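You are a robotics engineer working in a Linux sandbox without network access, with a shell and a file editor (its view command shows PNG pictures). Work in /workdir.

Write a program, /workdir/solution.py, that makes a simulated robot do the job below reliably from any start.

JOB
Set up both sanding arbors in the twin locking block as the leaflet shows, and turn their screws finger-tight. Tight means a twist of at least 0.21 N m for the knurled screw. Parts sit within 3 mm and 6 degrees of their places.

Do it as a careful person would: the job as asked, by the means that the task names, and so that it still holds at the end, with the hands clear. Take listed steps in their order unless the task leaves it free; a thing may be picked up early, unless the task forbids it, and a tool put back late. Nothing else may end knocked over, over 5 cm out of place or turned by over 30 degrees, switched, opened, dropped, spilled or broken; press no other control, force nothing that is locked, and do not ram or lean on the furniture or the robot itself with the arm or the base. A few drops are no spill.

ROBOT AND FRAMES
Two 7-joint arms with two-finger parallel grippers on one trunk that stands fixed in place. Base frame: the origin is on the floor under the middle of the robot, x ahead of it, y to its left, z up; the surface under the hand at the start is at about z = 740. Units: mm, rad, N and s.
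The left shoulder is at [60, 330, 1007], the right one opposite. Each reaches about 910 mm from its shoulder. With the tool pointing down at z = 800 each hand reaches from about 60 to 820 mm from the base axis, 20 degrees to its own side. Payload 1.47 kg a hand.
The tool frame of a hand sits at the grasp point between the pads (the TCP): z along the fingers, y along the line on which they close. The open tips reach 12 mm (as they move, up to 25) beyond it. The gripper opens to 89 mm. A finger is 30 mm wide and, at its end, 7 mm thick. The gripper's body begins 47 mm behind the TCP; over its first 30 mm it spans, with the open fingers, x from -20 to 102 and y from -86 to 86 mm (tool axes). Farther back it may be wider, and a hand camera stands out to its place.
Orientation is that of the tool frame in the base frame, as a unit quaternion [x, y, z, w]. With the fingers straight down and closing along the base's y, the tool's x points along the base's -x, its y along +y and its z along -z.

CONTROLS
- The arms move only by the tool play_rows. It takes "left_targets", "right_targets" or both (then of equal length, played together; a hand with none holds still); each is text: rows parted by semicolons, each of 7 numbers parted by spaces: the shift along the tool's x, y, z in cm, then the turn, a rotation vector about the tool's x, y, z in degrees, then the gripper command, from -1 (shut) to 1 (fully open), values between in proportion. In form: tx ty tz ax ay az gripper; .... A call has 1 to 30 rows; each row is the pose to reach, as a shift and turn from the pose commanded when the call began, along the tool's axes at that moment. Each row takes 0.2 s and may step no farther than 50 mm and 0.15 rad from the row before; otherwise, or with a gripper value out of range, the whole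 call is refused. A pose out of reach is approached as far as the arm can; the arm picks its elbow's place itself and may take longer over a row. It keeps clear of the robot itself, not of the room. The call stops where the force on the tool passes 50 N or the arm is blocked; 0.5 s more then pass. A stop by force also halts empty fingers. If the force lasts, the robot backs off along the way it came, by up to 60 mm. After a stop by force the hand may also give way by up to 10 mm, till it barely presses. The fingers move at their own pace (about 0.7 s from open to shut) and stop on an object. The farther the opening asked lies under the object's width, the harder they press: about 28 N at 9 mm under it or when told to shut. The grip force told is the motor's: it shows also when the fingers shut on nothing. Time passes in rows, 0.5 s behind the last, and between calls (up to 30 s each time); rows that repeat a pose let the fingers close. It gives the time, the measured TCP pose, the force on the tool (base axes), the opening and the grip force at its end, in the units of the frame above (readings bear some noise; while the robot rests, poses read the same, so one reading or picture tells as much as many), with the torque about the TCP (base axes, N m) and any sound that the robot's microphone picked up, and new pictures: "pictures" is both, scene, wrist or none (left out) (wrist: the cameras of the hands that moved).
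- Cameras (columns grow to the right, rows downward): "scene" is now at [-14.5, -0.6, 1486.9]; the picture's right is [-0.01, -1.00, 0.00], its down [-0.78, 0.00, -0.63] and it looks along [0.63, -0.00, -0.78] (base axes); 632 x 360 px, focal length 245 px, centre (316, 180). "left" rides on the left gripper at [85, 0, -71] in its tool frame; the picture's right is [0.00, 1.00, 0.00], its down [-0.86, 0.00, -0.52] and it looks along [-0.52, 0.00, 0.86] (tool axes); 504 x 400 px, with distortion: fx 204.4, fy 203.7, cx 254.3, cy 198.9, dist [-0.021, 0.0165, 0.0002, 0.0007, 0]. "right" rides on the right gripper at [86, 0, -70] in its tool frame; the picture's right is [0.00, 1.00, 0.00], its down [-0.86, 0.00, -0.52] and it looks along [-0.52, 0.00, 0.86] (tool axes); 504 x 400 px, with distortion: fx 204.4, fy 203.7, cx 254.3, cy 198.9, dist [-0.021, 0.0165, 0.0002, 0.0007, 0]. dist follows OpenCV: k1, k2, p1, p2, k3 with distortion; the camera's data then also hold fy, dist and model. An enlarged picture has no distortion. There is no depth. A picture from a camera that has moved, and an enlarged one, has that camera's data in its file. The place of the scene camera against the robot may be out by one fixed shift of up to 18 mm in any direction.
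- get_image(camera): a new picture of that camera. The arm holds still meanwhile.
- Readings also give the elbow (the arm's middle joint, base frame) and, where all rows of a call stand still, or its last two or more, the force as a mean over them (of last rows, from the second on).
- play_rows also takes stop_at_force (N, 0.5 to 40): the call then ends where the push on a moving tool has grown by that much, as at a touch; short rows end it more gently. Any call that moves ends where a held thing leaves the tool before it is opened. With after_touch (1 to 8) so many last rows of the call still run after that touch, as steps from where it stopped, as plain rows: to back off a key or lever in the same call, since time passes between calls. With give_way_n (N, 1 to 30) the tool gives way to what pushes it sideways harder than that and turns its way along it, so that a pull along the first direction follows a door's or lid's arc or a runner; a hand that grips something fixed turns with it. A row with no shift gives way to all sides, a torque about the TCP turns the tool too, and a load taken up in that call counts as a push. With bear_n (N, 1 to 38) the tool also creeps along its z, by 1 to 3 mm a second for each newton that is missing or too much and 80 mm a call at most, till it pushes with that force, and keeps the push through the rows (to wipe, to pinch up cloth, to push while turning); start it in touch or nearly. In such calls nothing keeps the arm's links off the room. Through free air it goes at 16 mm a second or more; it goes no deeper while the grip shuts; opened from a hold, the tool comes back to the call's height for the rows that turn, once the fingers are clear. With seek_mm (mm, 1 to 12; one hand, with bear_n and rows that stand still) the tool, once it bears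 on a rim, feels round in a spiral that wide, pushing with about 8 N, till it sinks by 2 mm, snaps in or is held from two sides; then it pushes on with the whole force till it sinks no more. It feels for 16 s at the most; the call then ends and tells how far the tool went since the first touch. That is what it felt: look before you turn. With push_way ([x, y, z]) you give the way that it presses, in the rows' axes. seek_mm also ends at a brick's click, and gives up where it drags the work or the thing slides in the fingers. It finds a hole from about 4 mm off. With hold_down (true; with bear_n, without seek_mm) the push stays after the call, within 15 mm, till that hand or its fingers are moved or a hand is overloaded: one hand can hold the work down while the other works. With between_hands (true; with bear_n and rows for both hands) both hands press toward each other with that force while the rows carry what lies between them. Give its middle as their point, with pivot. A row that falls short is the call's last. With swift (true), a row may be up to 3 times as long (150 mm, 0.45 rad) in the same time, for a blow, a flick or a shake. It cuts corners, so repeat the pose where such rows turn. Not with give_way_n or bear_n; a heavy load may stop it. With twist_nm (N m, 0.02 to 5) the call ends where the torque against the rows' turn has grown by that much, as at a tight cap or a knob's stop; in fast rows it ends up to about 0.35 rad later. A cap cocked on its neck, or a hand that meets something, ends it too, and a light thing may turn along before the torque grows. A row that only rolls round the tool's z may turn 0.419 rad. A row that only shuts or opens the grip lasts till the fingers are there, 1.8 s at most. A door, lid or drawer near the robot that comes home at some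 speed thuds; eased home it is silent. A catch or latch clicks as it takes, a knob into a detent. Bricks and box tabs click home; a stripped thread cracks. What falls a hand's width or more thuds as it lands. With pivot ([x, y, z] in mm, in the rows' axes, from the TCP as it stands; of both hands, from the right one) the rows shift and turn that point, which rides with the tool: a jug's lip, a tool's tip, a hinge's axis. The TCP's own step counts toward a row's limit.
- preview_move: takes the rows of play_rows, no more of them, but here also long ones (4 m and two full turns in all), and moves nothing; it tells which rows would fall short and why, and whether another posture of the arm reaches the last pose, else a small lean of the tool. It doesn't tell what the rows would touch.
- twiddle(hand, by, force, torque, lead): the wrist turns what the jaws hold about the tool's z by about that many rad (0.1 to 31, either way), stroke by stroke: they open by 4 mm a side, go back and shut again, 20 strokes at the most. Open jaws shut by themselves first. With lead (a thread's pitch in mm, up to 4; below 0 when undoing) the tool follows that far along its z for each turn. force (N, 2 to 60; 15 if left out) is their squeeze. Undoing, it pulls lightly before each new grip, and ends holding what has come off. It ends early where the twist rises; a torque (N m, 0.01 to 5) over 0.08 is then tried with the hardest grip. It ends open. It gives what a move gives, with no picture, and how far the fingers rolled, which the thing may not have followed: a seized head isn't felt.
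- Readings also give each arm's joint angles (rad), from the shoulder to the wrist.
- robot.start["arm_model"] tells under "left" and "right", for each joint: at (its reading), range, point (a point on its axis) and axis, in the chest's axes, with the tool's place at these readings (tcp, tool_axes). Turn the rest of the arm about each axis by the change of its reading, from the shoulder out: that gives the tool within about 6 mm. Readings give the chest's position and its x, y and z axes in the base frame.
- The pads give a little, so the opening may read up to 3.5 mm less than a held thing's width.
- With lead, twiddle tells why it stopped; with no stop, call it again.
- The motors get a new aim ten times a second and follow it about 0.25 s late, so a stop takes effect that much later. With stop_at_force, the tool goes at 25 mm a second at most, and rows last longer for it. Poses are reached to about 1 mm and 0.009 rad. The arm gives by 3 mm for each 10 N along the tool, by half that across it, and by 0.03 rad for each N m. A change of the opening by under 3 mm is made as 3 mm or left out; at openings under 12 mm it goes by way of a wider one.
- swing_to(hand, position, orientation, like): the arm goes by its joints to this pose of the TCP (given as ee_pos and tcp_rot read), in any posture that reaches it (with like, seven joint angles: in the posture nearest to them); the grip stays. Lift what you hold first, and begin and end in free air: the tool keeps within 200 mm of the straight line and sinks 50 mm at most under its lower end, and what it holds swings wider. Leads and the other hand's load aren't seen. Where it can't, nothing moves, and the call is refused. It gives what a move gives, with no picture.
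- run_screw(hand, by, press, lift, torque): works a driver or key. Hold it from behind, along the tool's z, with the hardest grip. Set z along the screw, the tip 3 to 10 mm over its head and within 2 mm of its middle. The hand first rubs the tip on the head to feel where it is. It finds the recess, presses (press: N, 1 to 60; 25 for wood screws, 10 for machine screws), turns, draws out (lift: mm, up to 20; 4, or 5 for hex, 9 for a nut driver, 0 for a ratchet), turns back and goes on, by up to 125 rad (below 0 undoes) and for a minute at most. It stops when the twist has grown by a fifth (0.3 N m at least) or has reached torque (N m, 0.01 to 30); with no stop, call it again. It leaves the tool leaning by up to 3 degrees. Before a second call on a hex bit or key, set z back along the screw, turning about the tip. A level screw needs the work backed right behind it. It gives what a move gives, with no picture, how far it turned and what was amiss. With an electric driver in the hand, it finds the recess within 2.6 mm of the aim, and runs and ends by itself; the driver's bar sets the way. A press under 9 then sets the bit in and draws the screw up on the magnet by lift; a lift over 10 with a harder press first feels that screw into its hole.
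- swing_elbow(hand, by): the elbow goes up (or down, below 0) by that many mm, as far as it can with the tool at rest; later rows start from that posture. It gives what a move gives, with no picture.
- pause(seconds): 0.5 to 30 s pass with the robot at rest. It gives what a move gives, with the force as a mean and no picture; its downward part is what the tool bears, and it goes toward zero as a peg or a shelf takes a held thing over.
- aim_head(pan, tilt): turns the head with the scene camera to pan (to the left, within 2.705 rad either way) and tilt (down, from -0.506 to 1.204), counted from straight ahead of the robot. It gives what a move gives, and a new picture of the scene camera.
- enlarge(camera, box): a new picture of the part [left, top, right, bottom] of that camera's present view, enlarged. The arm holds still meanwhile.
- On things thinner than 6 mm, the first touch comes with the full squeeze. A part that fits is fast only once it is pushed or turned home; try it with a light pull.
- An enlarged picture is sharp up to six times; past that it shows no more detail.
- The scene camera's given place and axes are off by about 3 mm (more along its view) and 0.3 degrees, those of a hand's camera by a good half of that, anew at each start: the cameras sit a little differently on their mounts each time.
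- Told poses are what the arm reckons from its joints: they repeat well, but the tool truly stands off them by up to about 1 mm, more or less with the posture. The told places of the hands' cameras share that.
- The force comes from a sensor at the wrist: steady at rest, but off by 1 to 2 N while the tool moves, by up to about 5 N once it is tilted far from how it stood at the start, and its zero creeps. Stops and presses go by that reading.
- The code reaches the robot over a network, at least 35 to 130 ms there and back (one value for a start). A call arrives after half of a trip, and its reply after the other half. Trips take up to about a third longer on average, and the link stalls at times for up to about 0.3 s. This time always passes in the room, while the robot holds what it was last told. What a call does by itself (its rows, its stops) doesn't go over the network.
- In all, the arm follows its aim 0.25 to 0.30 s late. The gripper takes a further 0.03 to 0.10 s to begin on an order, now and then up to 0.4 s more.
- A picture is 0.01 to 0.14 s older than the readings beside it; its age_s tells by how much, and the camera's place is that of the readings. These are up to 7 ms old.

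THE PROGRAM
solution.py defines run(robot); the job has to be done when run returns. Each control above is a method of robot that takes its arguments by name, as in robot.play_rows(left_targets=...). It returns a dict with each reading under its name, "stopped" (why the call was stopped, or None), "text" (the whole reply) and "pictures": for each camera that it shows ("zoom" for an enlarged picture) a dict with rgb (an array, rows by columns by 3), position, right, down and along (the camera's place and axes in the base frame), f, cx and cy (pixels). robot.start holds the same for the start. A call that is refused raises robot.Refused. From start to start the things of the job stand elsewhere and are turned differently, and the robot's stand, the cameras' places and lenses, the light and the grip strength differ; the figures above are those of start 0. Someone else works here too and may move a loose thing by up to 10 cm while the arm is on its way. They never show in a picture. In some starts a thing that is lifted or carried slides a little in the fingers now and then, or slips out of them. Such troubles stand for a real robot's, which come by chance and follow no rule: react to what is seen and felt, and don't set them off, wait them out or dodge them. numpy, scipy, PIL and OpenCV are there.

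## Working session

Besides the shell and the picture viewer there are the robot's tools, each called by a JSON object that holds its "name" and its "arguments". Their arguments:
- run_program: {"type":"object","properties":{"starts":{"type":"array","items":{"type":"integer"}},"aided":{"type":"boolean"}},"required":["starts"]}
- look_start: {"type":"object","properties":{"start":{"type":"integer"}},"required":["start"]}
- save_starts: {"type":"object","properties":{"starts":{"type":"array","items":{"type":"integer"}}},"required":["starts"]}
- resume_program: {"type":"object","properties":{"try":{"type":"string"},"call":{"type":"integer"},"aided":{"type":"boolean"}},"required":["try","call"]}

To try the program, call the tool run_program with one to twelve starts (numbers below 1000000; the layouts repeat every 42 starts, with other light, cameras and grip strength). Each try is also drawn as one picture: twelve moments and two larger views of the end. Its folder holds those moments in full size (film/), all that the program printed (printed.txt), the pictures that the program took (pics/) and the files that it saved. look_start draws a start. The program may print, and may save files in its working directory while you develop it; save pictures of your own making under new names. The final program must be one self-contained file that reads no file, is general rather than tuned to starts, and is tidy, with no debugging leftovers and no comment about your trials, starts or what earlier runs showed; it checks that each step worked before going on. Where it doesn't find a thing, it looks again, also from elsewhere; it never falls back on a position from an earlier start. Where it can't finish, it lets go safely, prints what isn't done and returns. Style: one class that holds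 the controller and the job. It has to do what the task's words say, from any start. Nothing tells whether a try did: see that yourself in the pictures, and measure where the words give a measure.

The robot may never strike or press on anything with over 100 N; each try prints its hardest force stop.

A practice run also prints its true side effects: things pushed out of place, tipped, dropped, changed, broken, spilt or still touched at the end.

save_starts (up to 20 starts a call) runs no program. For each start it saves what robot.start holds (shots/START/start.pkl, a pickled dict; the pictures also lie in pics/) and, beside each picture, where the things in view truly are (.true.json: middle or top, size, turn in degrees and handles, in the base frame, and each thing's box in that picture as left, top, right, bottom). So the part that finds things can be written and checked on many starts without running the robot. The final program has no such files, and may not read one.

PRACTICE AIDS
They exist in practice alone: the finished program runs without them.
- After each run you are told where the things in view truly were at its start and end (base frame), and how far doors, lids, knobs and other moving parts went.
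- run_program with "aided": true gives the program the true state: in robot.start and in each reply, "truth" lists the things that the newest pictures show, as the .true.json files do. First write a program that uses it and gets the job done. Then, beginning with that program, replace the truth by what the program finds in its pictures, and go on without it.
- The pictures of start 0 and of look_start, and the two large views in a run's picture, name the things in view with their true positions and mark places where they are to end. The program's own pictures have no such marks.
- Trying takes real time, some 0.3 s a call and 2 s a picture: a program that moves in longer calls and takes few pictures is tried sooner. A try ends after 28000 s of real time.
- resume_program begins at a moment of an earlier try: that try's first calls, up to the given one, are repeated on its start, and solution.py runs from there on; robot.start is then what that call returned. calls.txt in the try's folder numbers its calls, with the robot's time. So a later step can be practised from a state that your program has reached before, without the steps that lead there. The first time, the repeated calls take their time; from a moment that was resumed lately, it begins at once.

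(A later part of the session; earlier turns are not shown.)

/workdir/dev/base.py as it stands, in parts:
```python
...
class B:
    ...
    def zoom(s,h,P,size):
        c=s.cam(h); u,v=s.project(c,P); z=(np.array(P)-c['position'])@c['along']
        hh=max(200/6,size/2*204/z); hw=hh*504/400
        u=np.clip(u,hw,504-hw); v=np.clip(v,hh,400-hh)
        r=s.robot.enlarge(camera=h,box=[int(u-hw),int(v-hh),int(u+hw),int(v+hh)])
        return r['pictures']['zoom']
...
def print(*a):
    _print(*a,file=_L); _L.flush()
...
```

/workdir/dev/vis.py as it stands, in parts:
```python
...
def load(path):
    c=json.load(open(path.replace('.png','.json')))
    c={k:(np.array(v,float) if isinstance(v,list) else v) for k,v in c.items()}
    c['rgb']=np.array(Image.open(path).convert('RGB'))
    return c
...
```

{"name": "run_program", "arguments": {"starts": [72,73,74,75,76,77,78,79,80,81,82,83]}}

```text
start 72: the program ran to its end; ended at 1218 s after 590 calls; force stops 0; side effects: none; picture: runs/047_start72/film.png
truly, at the start (base frame, mm): long arbor middle [613.0, 266.0, 835.0], turned -61.0 degrees; black distance ring middle [492.0, -73.0, 747.0], turned 60.0 degrees; guide bearing middle [423.0, 138.0, 746.0], turned 103.0 degrees; silver distance ring middle [529.0, -205.0, 744.0], turned 86.0 degrees; red sanding drum middle [430.0, -317.0, 750.0], turned 106.0 degrees; cup washer middle [506.0, 80.0, 745.0], turned 80.0 degrees; long arbor middle [692.0, 310.0, 835.0], turned -36.0 degrees; silver distance ring middle [416.0, 19.0, 744.0], turned 104.0 degrees; blue sanding drum middle [453.0, -220.0, 750.0], turned 91.0 degrees; silver distance ring middle [456.0, -138.0, 744.0], turned 98.0 degrees; green polishing drum middle [536.0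, -302.0, 749.0], turned 88.0 degrees; cup washer middle [482.0, 6.0, 745.0], turned 90.0 degrees; knurled screw middle [640.0, -266.0, 764.0], turned 113.0 degrees; knurled screw middle [663.0, -321.0, 764.0], turned 113.0 degrees; arbor stand middle [653.0, 288.0, 780.0], turned -61.0 degrees; screw stand middle [652.0, -293.0, 753.0], turned -67.0 degrees
truly, at the end (base frame, mm): long arbor middle [598.0, -83.0, 843.0], turned -92.0 degrees; black distance ring middle [598.0, 49.0, 877.0], turned 56.0 degrees; guide bearing middle [598.0, 49.0, 891.0], turned 98.0 degrees; silver distance ring middle [598.0, -82.0, 874.0], turned 89.0 degrees; red sanding drum middle [598.0, 49.0, 916.0], turned 120.0 degrees; cup washer middle [598.0, 49.0, 930.0], turned 74.0 degrees; long arbor middle [598.0, 49.0, 843.0], turned -92.0 degrees; silver distance ring middle [598.0, 49.0, 901.0], turned 106.0 degrees; blue sanding drum middle [597.0, -82.0, 889.0], turned 89.0 degrees; silver distance ring middle [598.0, -83.0, 903.0], turned 82.0 degrees; green polishing drum middle [597.0, -83.0, 916.0], turned 91.0 degrees; cup washer middle [598.0, -82.0, 930.0], turned 54.0 degrees; knurled screw middle [598.0, 49.0, 934.0], turned 36.0 degrees; knurled screw middle [598.0, -83.0, 934.0], turned -8.0 degrees; brown mailer left inner wall middle [348.0, -524.0, 741.0], turned to 0.0 degrees (shut 90.0, open 0.0); left sprung finger middle [537.0, 620.0, 849.0], turned to -0.0 degrees (shut 0.0, open 16.0)
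truly, parts that move: left sprung finger turns from 0 (shut) to 16 (open) degrees: -0 at the start, -0 to -0 on the way, -0 at the end; brown mailer left inner wall turns from 90 (shut) to 0 (open) degrees: 0 at the start, 0 to 0 on the way, 0 at the end; brown mailer left wall top turns from 90 (shut) to 0 (open) degrees: 0 at the start, 0 to 0 on the way, 0 at the end; brown mailer left lid wing turns from 90 (shut) to 0 (open) degrees: 0 at the start, 0 to 0 on the way, 0 at the end

start 73: the program ran to its end; ended at 1231 s after 575 calls; force stops 0; side effects: none; picture: runs/047_start73/film.png
truly, at the start (base frame, mm): long arbor middle [533.0, 305.0, 835.0], turned -99.0 degrees; black distance ring middle [489.0, -82.0, 747.0], turned 61.0 degrees; guide bearing middle [519.0, 169.0, 746.0], turned 100.0 degrees; silver distance ring middle [501.0, -162.0, 744.0], turned 88.0 degrees; red sanding drum middle [427.0, -318.0, 750.0], turned 77.0 degrees; cup washer middle [502.0, 97.0, 745.0], turned 90.0 degrees; long arbor middle [622.0, 291.0, 835.0], turned -74.0 degrees; silver distance ring middle [443.0, 50.0, 744.0], turned 61.0 degrees; blue sanding drum middle [448.0, -233.0, 750.0], turned 92.0 degrees; silver distance ring middle [428.0, -125.0, 744.0], turned 104.0 degrees; green polishing drum middle [529.0, -288.0, 749.0], turned 88.0 degrees; cup washer middle [505.0, -21.0, 745.0], turned 91.0 degrees; knurled screw middle [608.0, -281.0, 764.0], turned 114.0 degrees; knurled screw middle [632.0, -336.0, 764.0], turned 114.0 degrees; arbor stand middle [578.0, 298.0, 780.0], turned -99.0 degrees; scrap tray middle [518.0, 473.0, 755.0], turned -90.0 degrees
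truly, at the end (base frame, mm): long arbor middle [598.0, -82.0, 843.0], turned -92.0 degrees; black distance ring middle [598.0, 48.0, 877.0], turned 54.0 degrees; guide bearing middle [598.0, 48.0, 891.0], turned 90.0 degrees; silver distance ring middle [598.0, -82.0, 874.0], turned 82.0 degrees; red sanding drum middle [598.0, 48.0, 916.0], turned 91.0 degrees; cup washer middle [598.0, 48.0, 930.0], turned 71.0 degrees; long arbor middle [598.0, 49.0, 843.0], turned -92.0 degrees; silver distance ring middle [598.0, 48.0, 901.0], turned 60.0 degrees; blue sanding drum middle [598.0, -82.0, 889.0], turned 134.0 degrees; silver distance ring middle [598.0, -82.0, 903.0], turned 82.0 degrees; green polishing drum middle [598.0, -82.0, 916.0], turned 87.0 degrees; cup washer middle [598.0, -82.0, 930.0], turned 68.0 degrees; knurled screw middle [598.0, 49.0, 934.0], turned 29.0 degrees; knurled screw middle [598.0, -82.0, 934.0], turned -11.0 degrees; brown mailer left inner wall middle [348.0, -524.0, 741.0], turned to 0.0 degrees (shut 90.0, open 0.0); left sprung finger middle [537.0, 620.0, 849.0], turned to -0.0 degrees (shut 0.0, open 16.0)
truly, parts that move: left sprung finger turns from 0 (shut) to 16 (open) degrees: -0 at the start, -0 to -0 on the way, -0 at the end; brown mailer left inner wall turns from 90 (shut) to 0 (open) degrees: 0 at the start, 0 to 0 on the way, 0 at the end; brown mailer left wall top turns from 90 (shut) to 0 (open) degrees: 0 at the start, 0 to 0 on the way, 0 at the end; brown mailer left lid wing turns from 90 (shut) to 0 (open) degrees: 0 at the start, 0 to 0 on the way, 0 at the end

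start 74: the program ran to its end; ended at 1205 s after 573 calls; force stops 0; side effects: none; picture: runs/047_start74/film.png
truly, at the start (base frame, mm): long arbor middle [491.0, 237.0, 835.0], turned -100.0 degrees; black distance ring middle [558.0, -109.0, 747.0], turned 76.0 degrees; guide bearing middle [495.0, 53.0, 746.0], turned 84.0 degrees; silver distance ring middle [517.0, -212.0, 744.0], turned 79.0 degrees; red sanding drum middle [497.0, -358.0, 750.0], turned 99.0 degrees; cup washer middle [612.0, 106.0, 745.0], turned 111.0 degrees; long arbor middle [580.0, 222.0, 835.0], turned -75.0 degrees; silver distance ring middle [476.0, -27.0, 744.0], turned 86.0 degrees; blue sanding drum middle [479.0, -280.0, 750.0], turned 85.0 degrees; silver distance ring middle [463.0, -93.0, 744.0], turned 104.0 degrees; green polishing drum middle [633.0, -285.0, 749.0], turned 91.0 degrees; cup washer middle [544.0, -15.0, 745.0], turned 71.0 degrees; knurled screw middle [709.0, -262.0, 764.0], turned 103.0 degrees; knurled screw middle [723.0, -321.0, 764.0], turned 103.0 degrees; arbor stand middle [536.0, 230.0, 780.0], turned -100.0 degrees; scrap tray middle [568.0, 423.0, 755.0], turned -90.0 degrees
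truly, at the end (base frame, mm): long arbor middle [648.0, -132.0, 843.0], turned -92.0 degrees; black distance ring middle [648.0, -1.0, 877.0], turned 98.0 degrees; guide bearing middle [648.0, -1.0, 891.0], turned 98.0 degrees; silver distance ring middle [648.0, -133.0, 874.0], turned 145.0 degrees; red sanding drum middle [648.0, -1.0, 916.0], turned 97.0 degrees; cup washer middle [648.0, -1.0, 930.0], turned 39.0 degrees; long arbor middle [648.0, -1.0, 843.0], turned -92.0 degrees; silver distance ring middle [648.0, -1.0, 901.0], turned 85.0 degrees; blue sanding drum middle [648.0, -133.0, 889.0], turned 90.0 degrees; silver distance ring middle [648.0, -133.0, 903.0], turned 83.0 degrees; green polishing drum middle [648.0, -133.0, 916.0], turned 93.0 degrees; cup washer middle [648.0, -133.0, 930.0], turned 39.0 degrees; knurled screw middle [648.0, -1.0, 934.0], turned 9.0 degrees; knurled screw middle [648.0, -132.0, 934.0], turned -118.0 degrees; left sprung finger middle [587.0, 570.0, 849.0], turned to -0.0 degrees (shut 0.0, open 16.0); brown mailer left inner wall middle [398.0, -574.0, 741.0], turned to 0.0 degrees (shut 90.0, open 0.0)
truly, parts that move: left sprung finger turns from 0 (shut) to 16 (open) degrees: -0 at the start, -0 to -0 on the way, -0 at the end; brown mailer left inner wall turns from 90 (shut) to 0 (open) degrees: 0 at the start, 0 to 0 on the way, 0 at the end

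start 75: the program ran to its end; ended at 1238 s after 588 calls; force stops 0; side effects: none; picture: runs/047_start75/film.png
truly, at the start (base frame, mm): long arbor middle [459.0, 270.0, 835.0], turned -115.0 degrees; black distance ring middle [505.0, -47.0, 747.0], turned 85.0 degrees; guide bearing middle [414.0, 122.0, 746.0], turned 82.0 degrees; silver distance ring middle [504.0, -152.0, 744.0], turned 98.0 degrees; red sanding drum middle [531.0, -341.0, 750.0], turned 92.0 degrees; cup washer middle [490.0, 96.0, 745.0], turned 76.0 degrees; long arbor middle [540.0, 232.0, 835.0], turned -90.0 degrees; silver distance ring middle [430.0, 30.0, 744.0], turned 103.0 degrees; blue sanding drum middle [433.0, -134.0, 750.0], turned 77.0 degrees; silver distance ring middle [415.0, -31.0, 744.0], turned 76.0 degrees; green polishing drum middle [535.0, -245.0, 749.0], turned 80.0 degrees; cup washer middle [493.0, 43.0, 745.0], turned 90.0 degrees; knurled screw middle [645.0, -226.0, 764.0], turned 83.0 degrees; knurled screw middle [638.0, -286.0, 764.0], turned 83.0 degrees; arbor stand middle [500.0, 251.0, 780.0], turned -115.0 degrees; scrap tray middle [518.0, 473.0, 755.0], turned -90.0 degrees
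truly, at the end (base frame, mm): long arbor middle [598.0, -83.0, 843.0], turned -92.0 degrees; black distance ring middle [598.0, 49.0, 877.0], turned 115.0 degrees; guide bearing middle [598.0, 49.0, 891.0], turned 79.0 degrees; silver distance ring middle [598.0, -83.0, 874.0], turned 92.0 degrees; red sanding drum middle [598.0, 49.0, 916.0], turned 109.0 degrees; cup washer middle [598.0, 49.0, 930.0], turned -61.0 degrees; long arbor middle [598.0, 49.0, 843.0], turned -92.0 degrees; silver distance ring middle [598.0, 49.0, 901.0], turned 83.0 degrees; blue sanding drum middle [598.0, -83.0, 889.0], turned 63.0 degrees; silver distance ring middle [598.0, -83.0, 903.0], turned 46.0 degrees; green polishing drum middle [598.0, -83.0, 916.0], turned 75.0 degrees; cup washer middle [598.0, -83.0, 930.0], turned 59.0 degrees; knurled screw middle [598.0, 49.0, 934.0], turned -11.0 degrees; knurled screw middle [598.0, -83.0, 934.0], turned -43.0 degrees; brown mailer left inner wall middle [348.0, -524.0, 741.0], turned to 0.0 degrees (shut 90.0, open 0.0); left sprung finger middle [537.0, 620.0, 849.0], turned to -0.0 degrees (shut 0.0, open 16.0)
truly, parts that move: left sprung finger turns from 0 (shut) to 16 (open) degrees: -0 at the start, -0 to -0 on the way, -0 at the end; brown mailer left inner wall turns from 90 (shut) to 0 (open) degrees: 0 at the start, 0 to 0 on the way, 0 at the end; brown mailer left wall top turns from 90 (shut) to 0 (open) degrees: 0 at the start, 0 to 0 on the way, 0 at the end

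start 76: the program ran to its end; ended at 1261 s after 593 calls; force stops 0; side effects: none; picture: runs/047_start76/film.png
truly, at the start (base frame, mm): long arbor middle [502.0, 269.0, 835.0], turned -93.0 degrees; black distance ring middle [508.0, -68.0, 747.0], turned 66.0 degrees; guide bearing middle [446.0, 132.0, 746.0], turned 86.0 degrees; silver distance ring middle [505.0, -137.0, 744.0], turned 119.0 degrees; red sanding drum middle [450.0, -304.0, 750.0], turned 109.0 degrees; cup washer middle [524.0, 154.0, 745.0], turned 69.0 degrees; long arbor middle [592.0, 264.0, 835.0], turned -68.0 degrees; silver distance ring middle [426.0, 66.0, 744.0], turned 107.0 degrees; blue sanding drum middle [429.0, -154.0, 750.0], turned 91.0 degrees; silver distance ring middle [439.0, -9.0, 744.0], turned 64.0 degrees; green polishing drum middle [528.0, -267.0, 749.0], turned 90.0 degrees; cup washer middle [511.0, 79.0, 745.0], turned 89.0 degrees; knurled screw middle [601.0, -204.0, 764.0], turned 109.0 degrees; knurled screw middle [621.0, -261.0, 764.0], turned 109.0 degrees; screw stand middle [611.0, -232.0, 753.0], turned -71.0 degrees; arbor stand middle [547.0, 266.0, 780.0], turned -93.0 degrees
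truly, at the end (base frame, mm): long arbor middle [598.0, -83.0, 843.0], turned -92.0 degrees; black distance ring middle [599.0, 49.0, 877.0], turned 63.0 degrees; guide bearing middle [599.0, 49.0, 891.0], turned 51.0 degrees; silver distance ring middle [598.0, -83.0, 874.0], turned 112.0 degrees; red sanding drum middle [598.0, 49.0, 916.0], turned 121.0 degrees; cup washer middle [599.0, 49.0, 930.0], turned -17.0 degrees; long arbor middle [598.0, 49.0, 843.0], turned -91.0 degrees; silver distance ring middle [599.0, 49.0, 901.0], turned 107.0 degrees; blue sanding drum middle [598.0, -83.0, 889.0], turned 34.0 degrees; silver distance ring middle [598.0, -84.0, 903.0], turned 39.0 degrees; green polishing drum middle [598.0, -83.0, 916.0], turned 79.0 degrees; cup washer middle [598.0, -83.0, 930.0], turned 67.0 degrees; knurled screw middle [598.0, 49.0, 934.0], turned 37.0 degrees; knurled screw middle [598.0, -83.0, 934.0], turned -15.0 degrees; brown mailer left inner wall middle [348.0, -524.0, 741.0], turned to 0.0 degrees (shut 90.0, open 0.0); left sprung finger middle [537.0, 620.0, 849.0], turned to -0.0 degrees (shut 0.0, open 16.0)
truly, parts that move: left sprung finger turns from 0 (shut) to 16 (open) degrees: -0 at the start, -0 to -0 on the way, -0 at the end; brown mailer left inner wall turns from 90 (shut) to 0 (open) degrees: 0 at the start, 0 to 0 on the way, 0 at the end; brown mailer left wall top turns from 90 (shut) to 0 (open) degrees: 0 at the start, 0 to 0 on the way, 0 at the end

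start 77: the program ran to its end; ended at 1297 s after 603 calls; force stops 0; side effects: none; picture: runs/047_start77/film.png
truly, at the start (base frame, mm): long arbor middle [491.0, 286.0, 835.0], turned -126.0 degrees; black distance ring middle [507.0, -61.0, 747.0], turned 104.0 degrees; guide bearing middle [421.0, 127.0, 746.0], turned 94.0 degrees; silver distance ring middle [497.0, -177.0, 744.0], turned 82.0 degrees; red sanding drum middle [444.0, -334.0, 750.0], turned 105.0 degrees; cup washer middle [517.0, 98.0, 745.0], turned 74.0 degrees; long arbor middle [564.0, 234.0, 835.0], turned -101.0 degrees; silver distance ring middle [452.0, 59.0, 744.0], turned 56.0 degrees; blue sanding drum middle [422.0, -167.0, 750.0], turned 103.0 degrees; silver distance ring middle [433.0, -67.0, 744.0], turned 85.0 degrees; green polishing drum middle [532.0, -241.0, 749.0], turned 88.0 degrees; cup washer middle [515.0, 40.0, 745.0], turned 87.0 degrees; knurled screw middle [641.0, -271.0, 764.0], turned 94.0 degrees; knurled screw middle [645.0, -331.0, 764.0], turned 94.0 degrees; arbor stand middle [528.0, 260.0, 780.0], turned -126.0 degrees; screw stand middle [643.0, -301.0, 753.0], turned -86.0 degrees
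truly, at the end (base frame, mm): long arbor middle [598.0, -83.0, 843.0], turned -92.0 degrees; black distance ring middle [598.0, 50.0, 877.0], turned 122.0 degrees; guide bearing middle [598.0, 50.0, 891.0], turned 91.0 degrees; silver distance ring middle [598.0, -83.0, 874.0], turned 99.0 degrees; red sanding drum middle [598.0, 50.0, 916.0], turned 122.0 degrees; cup washer middle [598.0, -83.0, 930.0], turned 34.0 degrees; long arbor middle [598.0, 50.0, 843.0], turned -92.0 degrees; silver distance ring middle [598.0, 50.0, 901.0], turned 54.0 degrees; blue sanding drum middle [598.0, -83.0, 889.0], turned 96.0 degrees; silver distance ring middle [598.0, -83.0, 903.0], turned 57.0 degrees; green polishing drum middle [598.0, -83.0, 916.0], turned 79.0 degrees; cup washer middle [598.0, 50.0, 930.0], turned 59.0 degrees; knurled screw middle [598.0, 50.0, 934.0], turned 0.0 degrees; knurled screw middle [598.0, -83.0, 934.0], turned -31.0 degrees; brown mailer left inner wall middle [348.0, -524.0, 741.0], turned to 0.0 degrees (shut 90.0, open 0.0); left sprung finger middle [537.0, 620.0, 849.0], turned to -0.0 degrees (shut 0.0, open 16.0)
truly, parts that move: left sprung finger turns from 0 (shut) to 16 (open) degrees: -0 at the start, -0 to -0 on the way, -0 at the end; brown mailer left inner wall turns from 90 (shut) to 0 (open) degrees: 0 at the start, 0 to 0 on the way, 0 at the end; brown mailer left wall top turns from 90 (shut) to 0 (open) degrees: 0 at the start, 0 to 0 on the way, 0 at the end; brown mailer left lid wing turns from 90 (shut) to 0 (open) degrees: 0 at the start, 0 to 0 on the way, 0 at the end

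start 78: the program ran to its end; ended at 1427 s after 674 calls; force stops 0; side effects: none; picture: runs/047_start78/film.png
truly, at the start (base frame, mm): long arbor middle [603.0, 276.0, 835.0], turned -62.0 degrees; black distance ring middle [508.0, -56.0, 747.0], turned 74.0 degrees; guide bearing middle [433.0, 124.0, 746.0], turned 71.0 degrees; silver distance ring middle [509.0, -151.0, 744.0], turned 97.0 degrees; red sanding drum middle [446.0, -317.0, 750.0], turned 67.0 degrees; cup washer middle [553.0, 167.0, 745.0], turned 113.0 degrees; long arbor middle [683.0, 318.0, 835.0], turned -37.0 degrees; silver distance ring middle [442.0, 35.0, 744.0], turned 67.0 degrees; blue sanding drum middle [437.0, -144.0, 750.0], turned 84.0 degrees; silver distance ring middle [415.0, -26.0, 744.0], turned 79.0 degrees; green polishing drum middle [466.0, -235.0, 749.0], turned 90.0 degrees; cup washer middle [503.0, 6.0, 745.0], turned 77.0 degrees; knurled screw middle [604.0, -202.0, 764.0], turned 93.0 degrees; knurled screw middle [607.0, -262.0, 764.0], turned 93.0 degrees; arbor stand middle [643.0, 297.0, 780.0], turned -62.0 degrees; screw stand middle [605.0, -232.0, 753.0], turned -87.0 degrees
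truly, at the end (base frame, mm): long arbor middle [598.0, -82.0, 843.0], turned -92.0 degrees; black distance ring middle [598.0, 50.0, 877.0], turned 99.0 degrees; guide bearing middle [598.0, 49.0, 891.0], turned 68.0 degrees; silver distance ring middle [598.0, -83.0, 874.0], turned 91.0 degrees; red sanding drum middle [598.0, 50.0, 916.0], turned 119.0 degrees; cup washer middle [598.0, 50.0, 930.0], turned 47.0 degrees; long arbor middle [598.0, 49.0, 843.0], turned -91.0 degrees; silver distance ring middle [598.0, 49.0, 901.0], turned 68.0 degrees; blue sanding drum middle [598.0, -82.0, 889.0], turned 70.0 degrees; silver distance ring middle [598.0, -83.0, 903.0], turned 46.0 degrees; green polishing drum middle [598.0, -83.0, 916.0], turned 82.0 degrees; cup washer middle [598.0, -82.0, 930.0], turned 38.0 degrees; knurled screw middle [598.0, 49.0, 934.0], turned 36.0 degrees; knurled screw middle [598.0, -82.0, 934.0], turned -3.0 degrees; brown mailer left inner wall middle [348.0, -524.0, 741.0], turned to 0.0 degrees (shut 90.0, open 0.0); left sprung finger middle [537.0, 620.0, 849.0], turned to -0.0 degrees (shut 0.0, open 16.0)
truly, parts that move: left sprung finger turns from 0 (shut) to 16 (open) degrees: -0 at the start, -0 to -0 on the way, -0 at the end; brown mailer left inner wall turns from 90 (shut) to 0 (open) degrees: 0 at the start, 0 to 0 on the way, 0 at the end; brown mailer left wall top turns from 90 (shut) to 0 (open) degrees: 0 at the start, 0 to 0 on the way, 0 at the end

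start 79: the program ran to its end; ended at 1332 s after 660 calls; force stops 0; side effects: none; picture: runs/047_start79/film.png
truly, at the start (base frame, mm): long arbor middle [576.0, 288.0, 835.0], turned -73.0 degrees; black distance ring middle [504.0, -65.0, 747.0], turned 105.0 degrees; guide bearing middle [429.0, 106.0, 746.0], turned 117.0 degrees; silver distance ring middle [509.0, -173.0, 744.0], turned 61.0 degrees; red sanding drum middle [430.0, -295.0, 750.0], turned 83.0 degrees; cup washer middle [511.0, 77.0, 745.0], turned 83.0 degrees; long arbor middle [662.0, 315.0, 835.0], turned -48.0 degrees; silver distance ring middle [422.0, 18.0, 744.0], turned 99.0 degrees; blue sanding drum middle [439.0, -194.0, 750.0], turned 88.0 degrees; silver distance ring middle [431.0, -41.0, 744.0], turned 90.0 degrees; green polishing drum middle [540.0, -313.0, 749.0], turned 84.0 degrees; cup washer middle [491.0, 19.0, 745.0], turned 104.0 degrees; knurled screw middle [644.0, -235.0, 764.0], turned 111.0 degrees; knurled screw middle [665.0, -291.0, 764.0], turned 111.0 degrees; screw stand middle [654.0, -263.0, 753.0], turned -69.0 degrees; arbor leaflet middle [787.0, -17.0, 953.0], turned -90.0 degrees
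truly, at the end (base frame, mm): long arbor middle [598.0, -82.0, 843.0], turned -93.0 degrees; black distance ring middle [598.0, 50.0, 877.0], turned 121.0 degrees; guide bearing middle [598.0, 50.0, 891.0], turned 113.0 degrees; silver distance ring middle [598.0, -83.0, 874.0], turned 55.0 degrees; red sanding drum middle [598.0, 50.0, 916.0], turned 88.0 degrees; cup washer middle [598.0, -83.0, 930.0], turned 62.0 degrees; long arbor middle [598.0, 50.0, 843.0], turned -93.0 degrees; silver distance ring middle [598.0, 50.0, 901.0], turned 16.0 degrees; blue sanding drum middle [598.0, -83.0, 889.0], turned 53.0 degrees; silver distance ring middle [598.0, -83.0, 903.0], turned 75.0 degrees; green polishing drum middle [598.0, -83.0, 916.0], turned 98.0 degrees; cup washer middle [598.0, 50.0, 930.0], turned 89.0 degrees; knurled screw middle [598.0, 50.0, 934.0], turned 21.0 degrees; knurled screw middle [598.0, -82.0, 934.0], turned 33.0 degrees; brown mailer left inner wall middle [348.0, -524.0, 741.0], turned to 0.0 degrees (shut 90.0, open 0.0); left sprung finger middle [537.0, 620.0, 849.0], turned to -0.0 degrees (shut 0.0, open 16.0)
truly, parts that move: left sprung finger turns from 0 (shut) to 16 (open) degrees: -0 at the start, -0 to -0 on the way, -0 at the end; brown mailer left inner wall turns from 90 (shut) to 0 (open) degrees: 0 at the start, 0 to 0 on the way, 0 at the end; brown mailer left wall top turns from 90 (shut) to 0 (open) degrees: 0 at the start, 0 to 0 on the way, 0 at the end

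start 80: the program ran to its end; ended at 1274 s after 624 calls; force stops 0; side effects: none; picture: runs/047_start80/film.png
truly, at the start (base frame, mm): long arbor middle [518.0, 222.0, 835.0], turned -91.0 degrees; black distance ring middle [515.0, -79.0, 747.0], turned 95.0 degrees; guide bearing middle [427.0, 129.0, 746.0], turned 71.0 degrees; silver distance ring middle [531.0, -176.0, 744.0], turned 63.0 degrees; red sanding drum middle [444.0, -312.0, 750.0], turned 92.0 degrees; cup washer middle [504.0, 118.0, 745.0], turned 78.0 degrees; long arbor middle [608.0, 221.0, 835.0], turned -66.0 degrees; silver distance ring middle [433.0, 53.0, 744.0], turned 99.0 degrees; blue sanding drum middle [434.0, -158.0, 750.0], turned 85.0 degrees; silver distance ring middle [438.0, -28.0, 744.0], turned 85.0 degrees; green polishing drum middle [552.0, -319.0, 749.0], turned 93.0 degrees; cup washer middle [488.0, 27.0, 745.0], turned 80.0 degrees; knurled screw middle [648.0, -260.0, 764.0], turned 84.0 degrees; knurled screw middle [641.0, -320.0, 764.0], turned 84.0 degrees; arbor stand middle [563.0, 221.0, 780.0], turned -91.0 degrees
truly, at the end (base frame, mm): long arbor middle [598.0, -83.0, 843.0], turned -92.0 degrees; black distance ring middle [598.0, 49.0, 877.0], turned 103.0 degrees; guide bearing middle [598.0, 49.0, 891.0], turned 70.0 degrees; silver distance ring middle [599.0, -83.0, 874.0], turned 57.0 degrees; red sanding drum middle [598.0, 49.0, 916.0], turned 102.0 degrees; cup washer middle [598.0, 49.0, 930.0], turned -51.0 degrees; long arbor middle [598.0, 49.0, 843.0], turned -92.0 degrees; silver distance ring middle [598.0, 49.0, 901.0], turned 95.0 degrees; blue sanding drum middle [599.0, -83.0, 889.0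], turned -167.0 degrees; silver distance ring middle [599.0, -83.0, 903.0], turned 56.0 degrees; green polishing drum middle [599.0, -83.0, 916.0], turned 96.0 degrees; cup washer middle [599.0, -83.0, 930.0], turned 42.0 degrees; knurled screw middle [598.0, 49.0, 934.0], turned -23.0 degrees; knurled screw middle [598.0, -83.0, 934.0], turned -39.0 degrees; brown mailer left inner wall middle [348.0, -524.0, 741.0], turned to 0.0 degrees (shut 90.0, open 0.0); left sprung finger middle [537.0, 620.0, 849.0], turned to -0.0 degrees (shut 0.0, open 16.0)
truly, parts that move: left sprung finger turns from 0 (shut) to 16 (open) degrees: -0 at the start, -0 to -0 on the way, -0 at the end; brown mailer left inner wall turns from 90 (shut) to 0 (open) degrees: 0 at the start, 0 to 0 on the way, 0 at the end; brown mailer left wall top turns from 90 (shut) to 0 (open) degrees: 0 at the start, 0 to 0 on the way, 0 at the end; brown mailer left lid wing turns from 90 (shut) to 0 (open) degrees: 0 at the start, 0 to 0 on the way, 0 at the end

start 81: the program ran to its end; ended at 1245 s after 604 calls; force stops 0; side effects: none; picture: runs/047_start81/film.png
truly, at the start (base frame, mm): long arbor middle [498.0, 266.0, 835.0], turned -116.0 degrees; black distance ring middle [492.0, -64.0, 747.0], turned 120.0 degrees; guide bearing middle [449.0, 118.0, 746.0], turned 87.0 degrees; silver distance ring middle [504.0, -133.0, 744.0], turned 72.0 degrees; red sanding drum middle [421.0, -314.0, 750.0], turned 100.0 degrees; cup washer middle [517.0, 108.0, 745.0], turned 83.0 degrees; long arbor middle [579.0, 226.0, 835.0], turned -91.0 degrees; silver distance ring middle [428.0, 18.0, 744.0], turned 106.0 degrees; blue sanding drum middle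 [445.0, -207.0, 750.0], turned 91.0 degrees; silver distance ring middle [433.0, -46.0, 744.0], turned 90.0 degrees; green polishing drum middle [545.0, -252.0, 749.0], turned 122.0 degrees; cup washer middle [517.0, 47.0, 745.0], turned 91.0 degrees; knurled screw middle [641.0, -211.0, 764.0], turned 98.0 degrees; knurled screw middle [649.0, -270.0, 764.0], turned 98.0 degrees; arbor stand middle [539.0, 246.0, 780.0], turned -116.0 degrees; screw stand middle [645.0, -241.0, 753.0], turned -82.0 degrees
truly, at the end (base frame, mm): long arbor middle [598.0, -83.0, 843.0], turned -92.0 degrees; black distance ring middle [598.0, 49.0, 877.0], turned 120.0 degrees; guide bearing middle [598.0, 49.0, 891.0], turned 89.0 degrees; silver distance ring middle [598.0, -83.0, 874.0], turned 63.0 degrees; red sanding drum middle [598.0, 49.0, 916.0], turned 155.0 degrees; cup washer middle [598.0, 49.0, 930.0], turned 71.0 degrees; long arbor middle [598.0, 49.0, 843.0], turned -92.0 degrees; silver distance ring middle [598.0, 49.0, 901.0], turned 93.0 degrees; blue sanding drum middle [598.0, -83.0, 889.0], turned 85.0 degrees; silver distance ring middle [598.0, -83.0, 903.0], turned 61.0 degrees; green polishing drum middle [598.0, -83.0, 916.0], turned 105.0 degrees; cup washer middle [598.0, -83.0, 930.0], turned 52.0 degrees; knurled screw middle [598.0, 49.0, 934.0], turned 1.0 degrees; knurled screw middle [598.0, -83.0, 934.0], turned -32.0 degrees; brown mailer left inner wall middle [348.0, -524.0, 741.0], turned to 0.0 degrees (shut 90.0, open 0.0); left sprung finger middle [537.0, 620.0, 849.0], turned to -0.0 degrees (shut 0.0, open 16.0)
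truly, parts that move: left sprung finger turns from 0 (shut) to 16 (open) degrees: -0 at the start, -0 to -0 on the way, -0 at the end; brown mailer left inner wall turns from 90 (shut) to 0 (open) degrees: 0 at the start, 0 to 0 on the way, 0 at the end; brown mailer left wall top turns from 90 (shut) to 0 (open) degrees: 0 at the start, 0 to 0 on the way, 0 at the end

start 82: the program ran to its end; ended at 1201 s after 571 calls; force stops 0; side effects: none; picture: runs/047_start82/film.png
truly, at the start (base frame, mm): long arbor middle [494.0, 265.0, 835.0], turned -73.0 degrees; black distance ring middle [483.0, -43.0, 747.0], turned 93.0 degrees; guide bearing middle [444.0, 167.0, 746.0], turned 94.0 degrees; silver distance ring middle [507.0, -160.0, 744.0], turned 125.0 degrees; red sanding drum middle [446.0, -306.0, 750.0], turned 85.0 degrees; cup washer middle [448.0, 103.0, 745.0], turned 72.0 degrees; long arbor middle [580.0, 291.0, 835.0], turned -48.0 degrees; silver distance ring middle [516.0, 99.0, 744.0], turned 67.0 degrees; blue sanding drum middle [427.0, -226.0, 750.0], turned 89.0 degrees; silver distance ring middle [418.0, 31.0, 744.0], turned 52.0 degrees; green polishing drum middle [538.0, -298.0, 749.0], turned 88.0 degrees; cup washer middle [490.0, 34.0, 745.0], turned 100.0 degrees; knurled screw middle [680.0, -275.0, 764.0], turned 68.0 degrees; knurled screw middle [658.0, -331.0, 764.0], turned 68.0 degrees; arbor stand middle [537.0, 278.0, 780.0], turned -73.0 degrees; screw stand middle [669.0, -303.0, 753.0], turned -112.0 degrees
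truly, at the end (base frame, mm): long arbor middle [598.0, -83.0, 843.0], turned -92.0 degrees; black distance ring middle [598.0, 49.0, 877.0], turned 87.0 degrees; guide bearing middle [598.0, 49.0, 891.0], turned 32.0 degrees; silver distance ring middle [598.0, -83.0, 874.0], turned 121.0 degrees; red sanding drum middle [598.0, 49.0, 916.0], turned 101.0 degrees; cup washer middle [598.0, 49.0, 930.0], turned 59.0 degrees; long arbor middle [598.0, 49.0, 843.0], turned -92.0 degrees; silver distance ring middle [598.0, 49.0, 901.0], turned 66.0 degrees; blue sanding drum middle [598.0, -83.0, 889.0], turned 117.0 degrees; silver distance ring middle [598.0, -83.0, 903.0], turned 18.0 degrees; green polishing drum middle [597.0, -83.0, 916.0], turned 92.0 degrees; cup washer middle [598.0, -83.0, 930.0], turned 65.0 degrees; knurled screw middle [598.0, -83.0, 934.0], turned -156.0 degrees; knurled screw middle [598.0, 49.0, 934.0], turned -4.0 degrees; brown mailer left inner wall middle [348.0, -524.0, 741.0], turned to 0.0 degrees (shut 90.0, open 0.0); left sprung finger middle [537.0, 620.0, 849.0], turned to -0.0 degrees (shut 0.0, open 16.0)
truly, parts that move: left sprung finger turns from 0 (shut) to 16 (open) degrees: -0 at the start, -0 to -0 on the way, -0 at the end; brown mailer left inner wall turns from 90 (shut) to 0 (open) degrees: 0 at the start, 0 to 0 on the way, 0 at the end; brown mailer left wall top turns from 90 (shut) to 0 (open) degrees: 0 at the start, 0 to 0 on the way, 0 at the end; brown mailer left lid wing turns from 90 (shut) to 0 (open) degrees: 0 at the start, 0 to 0 on the way, 0 at the end

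start 83: the program ran to its end; ended at 1233 s after 596 calls; force stops 0; side effects: none; picture: runs/047_start83/film.png
truly, at the start (base frame, mm): long arbor middle [480.0, 244.0, 835.0], turned -80.0 degrees; black distance ring middle [499.0, -55.0, 747.0], turned 77.0 degrees; guide bearing middle [414.0, 150.0, 746.0], turned 90.0 degrees; silver distance ring middle [554.0, -183.0, 744.0], turned 87.0 degrees; red sanding drum middle [438.0, -310.0, 750.0], turned 95.0 degrees; cup washer middle [485.0, 120.0, 745.0], turned 75.0 degrees; long arbor middle [569.0, 259.0, 835.0], turned -55.0 degrees; silver distance ring middle [421.0, 18.0, 744.0], turned 62.0 degrees; blue sanding drum middle [446.0, -222.0, 750.0], turned 119.0 degrees; silver distance ring middle [429.0, -94.0, 744.0], turned 115.0 degrees; green polishing drum middle [545.0, -298.0, 749.0], turned 88.0 degrees; cup washer middle [486.0, 50.0, 745.0], turned 106.0 degrees; knurled screw middle [618.0, -219.0, 764.0], turned 109.0 degrees; knurled screw middle [637.0, -275.0, 764.0], turned 109.0 degrees; arbor stand middle [524.0, 251.0, 780.0], turned -80.0 degrees; screw stand middle [627.0, -247.0, 753.0], turned -71.0 degrees
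truly, at the end (base frame, mm): long arbor middle [598.0, -83.0, 843.0], turned -92.0 degrees; black distance ring middle [598.0, 49.0, 877.0], turned 95.0 degrees; guide bearing middle [598.0, 49.0, 891.0], turned 69.0 degrees; silver distance ring middle [598.0, -83.0, 874.0], turned -18.0 degrees; red sanding drum middle [598.0, 49.0, 916.0], turned 110.0 degrees; cup washer middle [598.0, 49.0, 930.0], turned 58.0 degrees; long arbor middle [598.0, 49.0, 843.0], turned -92.0 degrees; silver distance ring middle [598.0, 49.0, 901.0], turned 66.0 degrees; blue sanding drum middle [597.0, -83.0, 889.0], turned 152.0 degrees; silver distance ring middle [598.0, -82.0, 903.0], turned 88.0 degrees; green polishing drum middle [597.0, -82.0, 916.0], turned 86.0 degrees; cup washer middle [598.0, -82.0, 930.0], turned 60.0 degrees; knurled screw middle [598.0, 49.0, 934.0], turned 30.0 degrees; knurled screw middle [598.0, -83.0, 934.0], turned -21.0 degrees; brown mailer left inner wall middle [348.0, -524.0, 741.0], turned to 0.0 degrees (shut 90.0, open 0.0); left sprung finger middle [537.0, 620.0, 849.0], turned to -0.0 degrees (shut 0.0, open 16.0)
truly, parts that move: left sprung finger turns from 0 (shut) to 16 (open) degrees: -0 at the start, -0 to -0 on the way, -0 at the end; brown mailer left inner wall turns from 90 (shut) to 0 (open) degrees: 0 at the start, 0 to 0 on the way, 0 at the end; brown mailer left wall top turns from 90 (shut) to 0 (open) degrees: 0 at the start, 0 to 0 on the way, 0 at the end
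```

```bash
cd /workdir; for s in $(seq 72 83); do echo "$s: $(cat runs/047_start$s/printed.txt | tr '\n' ' ' | cut -c1-200)"; done; cmp solution.py runs/047_start72/solution.py && echo same; python3 - <<'EOF'
import json,glob,os
for s in range(72,84):
    run=f'/workdir/runs/047_start{s}'
    calls={int(l.split()[0]):l.split() for l in open(run+'/calls.txt') if l[0].isdigit()}
    Z=sorted(glob.glob(run+'/pics/*zoom.json'),key=lambda p:int(os.path.basename(p).split('_')[0]))
    ov=[]
    for f in Z:
        d=json.load(open(f))
        if d['f']<340 and d['position'][2]>1150: ov.append(int(os.path.basename(f).split('_')[0]))
    tw=[n for n,c in calls.items() if c[-1]=='twiddle']
    print(s,len(Z),'overviews',ov,'twiddles',len(tw))
EOF
```

```text
72: 
73: 
74: 
75: 
76: 
77: 
78: 
79: 
80: 
81: 
82: 
83: 
same
72 95 overviews [9, 12, 16, 19, 24, 29, 291, 294] twiddles 5
73 91 overviews [8, 12, 16, 19, 24, 29] twiddles 5
74 85 overviews [8, 12] twiddles 4
75 95 overviews [9, 12, 16, 19, 24, 29, 288, 291] twiddles 5
76 91 overviews [9, 12, 16, 19, 24, 29] twiddles 5
77 96 overviews [9, 12, 16, 19, 24, 29, 261, 264] twiddles 5
78 109 overviews [9, 12, 16, 19, 24, 29, 115, 118, 121, 123, 126, 130, 611, 614] twiddles 5
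79 101 overviews [8, 12, 15, 19, 24, 29, 373, 376, 419, 424] twiddles 5
80 101 overviews [8, 12, 15, 19, 24, 29, 191, 194, 268, 271, 298, 301] twiddles 5
81 95 overviews [8, 12, 16, 19, 24, 29, 311, 315] twiddles 5
82 90 overviews [9, 12, 16, 19, 24, 29] twiddles 5
83 92 overviews [9, 12, 16, 19, 24, 29] twiddles 5
```

View /workdir/runs/047_start78/film.png

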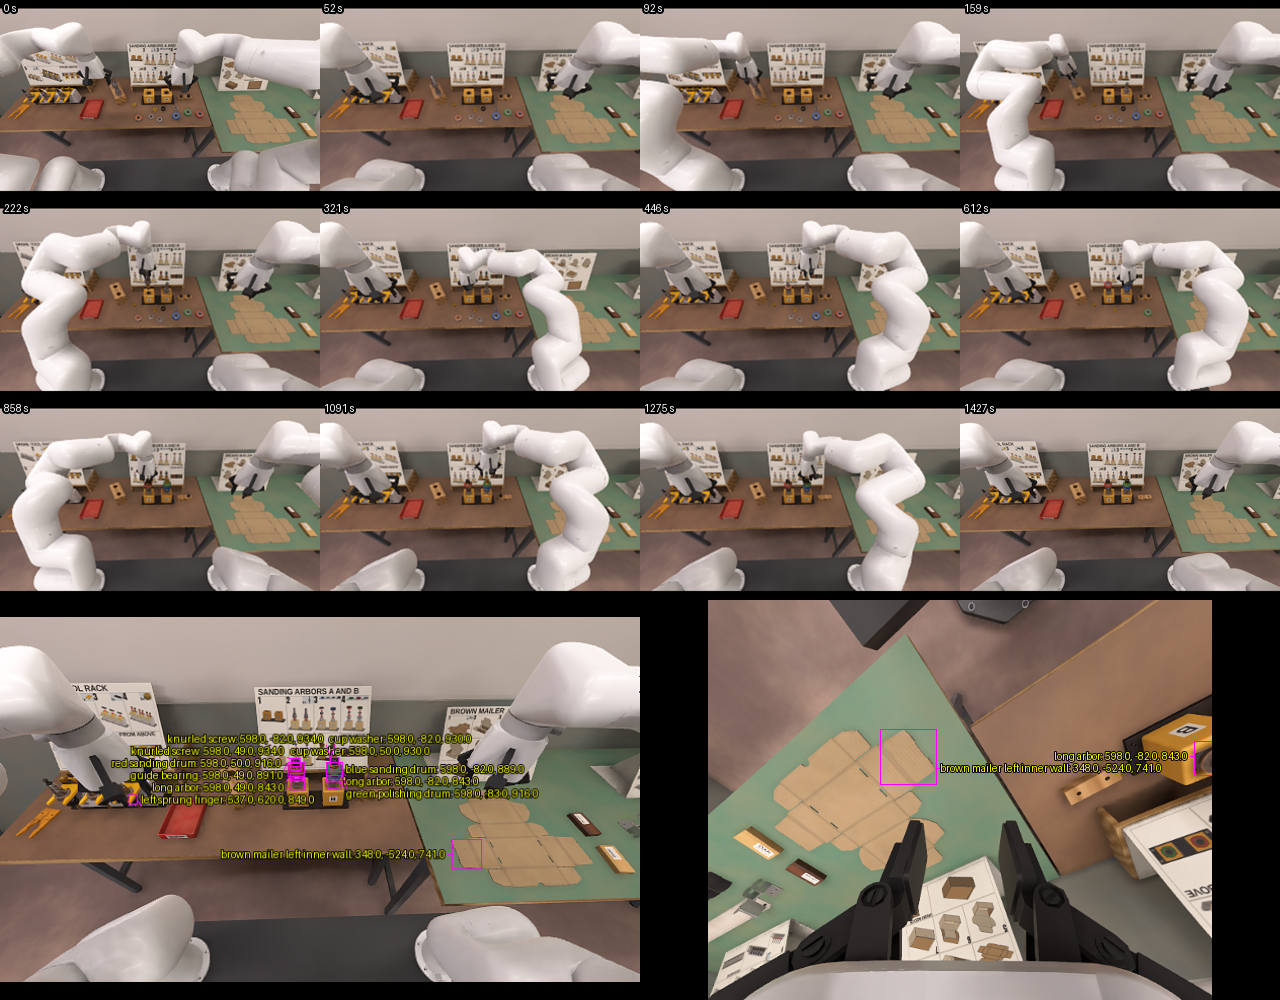

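```bash
cd /workdir; cat > /tmp/ev.py <<'EOF'
import json,glob,os,sys,cv2,numpy as np
def strip(s,n,before=3,after=2):
    run=f'/workdir/runs/047_start{s}'
    calls={int(l.split()[0]):float(l.split()[1]) for l in open(run+'/calls.txt') if l[0].isdigit()}
    Z=sorted(glob.glob(run+'/pics/*zoom.png'),key=lambda p:int(os.path.basename(p).split('_')[0]))
    N=[int(os.path.basename(f).split('_')[0]) for f in Z]; i=N.index(n)
    ims=[]
    for k in range(i-before,i+after):
        im=cv2.resize(cv2.imread(Z[k]),(340,267),interpolation=cv2.INTER_AREA)
        cv2.putText(im,f'{s} #{N[k]} {calls[N[k]]:.0f}s',(4,18),0,0.55,(0,255,255),2); ims.append(im)
    return np.hstack(ims)
ev=[tuple(map(int,a.split(':'))) for a in sys.argv[2:]]
cv2.imwrite(sys.argv[1],np.vstack([strip(*e) for e in ev]))
EOF
python3 /tmp/ev.py /tmp/ev1.png 72:291 75:288 77:261 81:311; python3 /tmp/ev.py /tmp/ev2.png 78:115 78:611 79:373 79:419; python3 /tmp/ev.py /tmp/ev3.png 80:191 80:268 80:298
```

```text
(no output)
```

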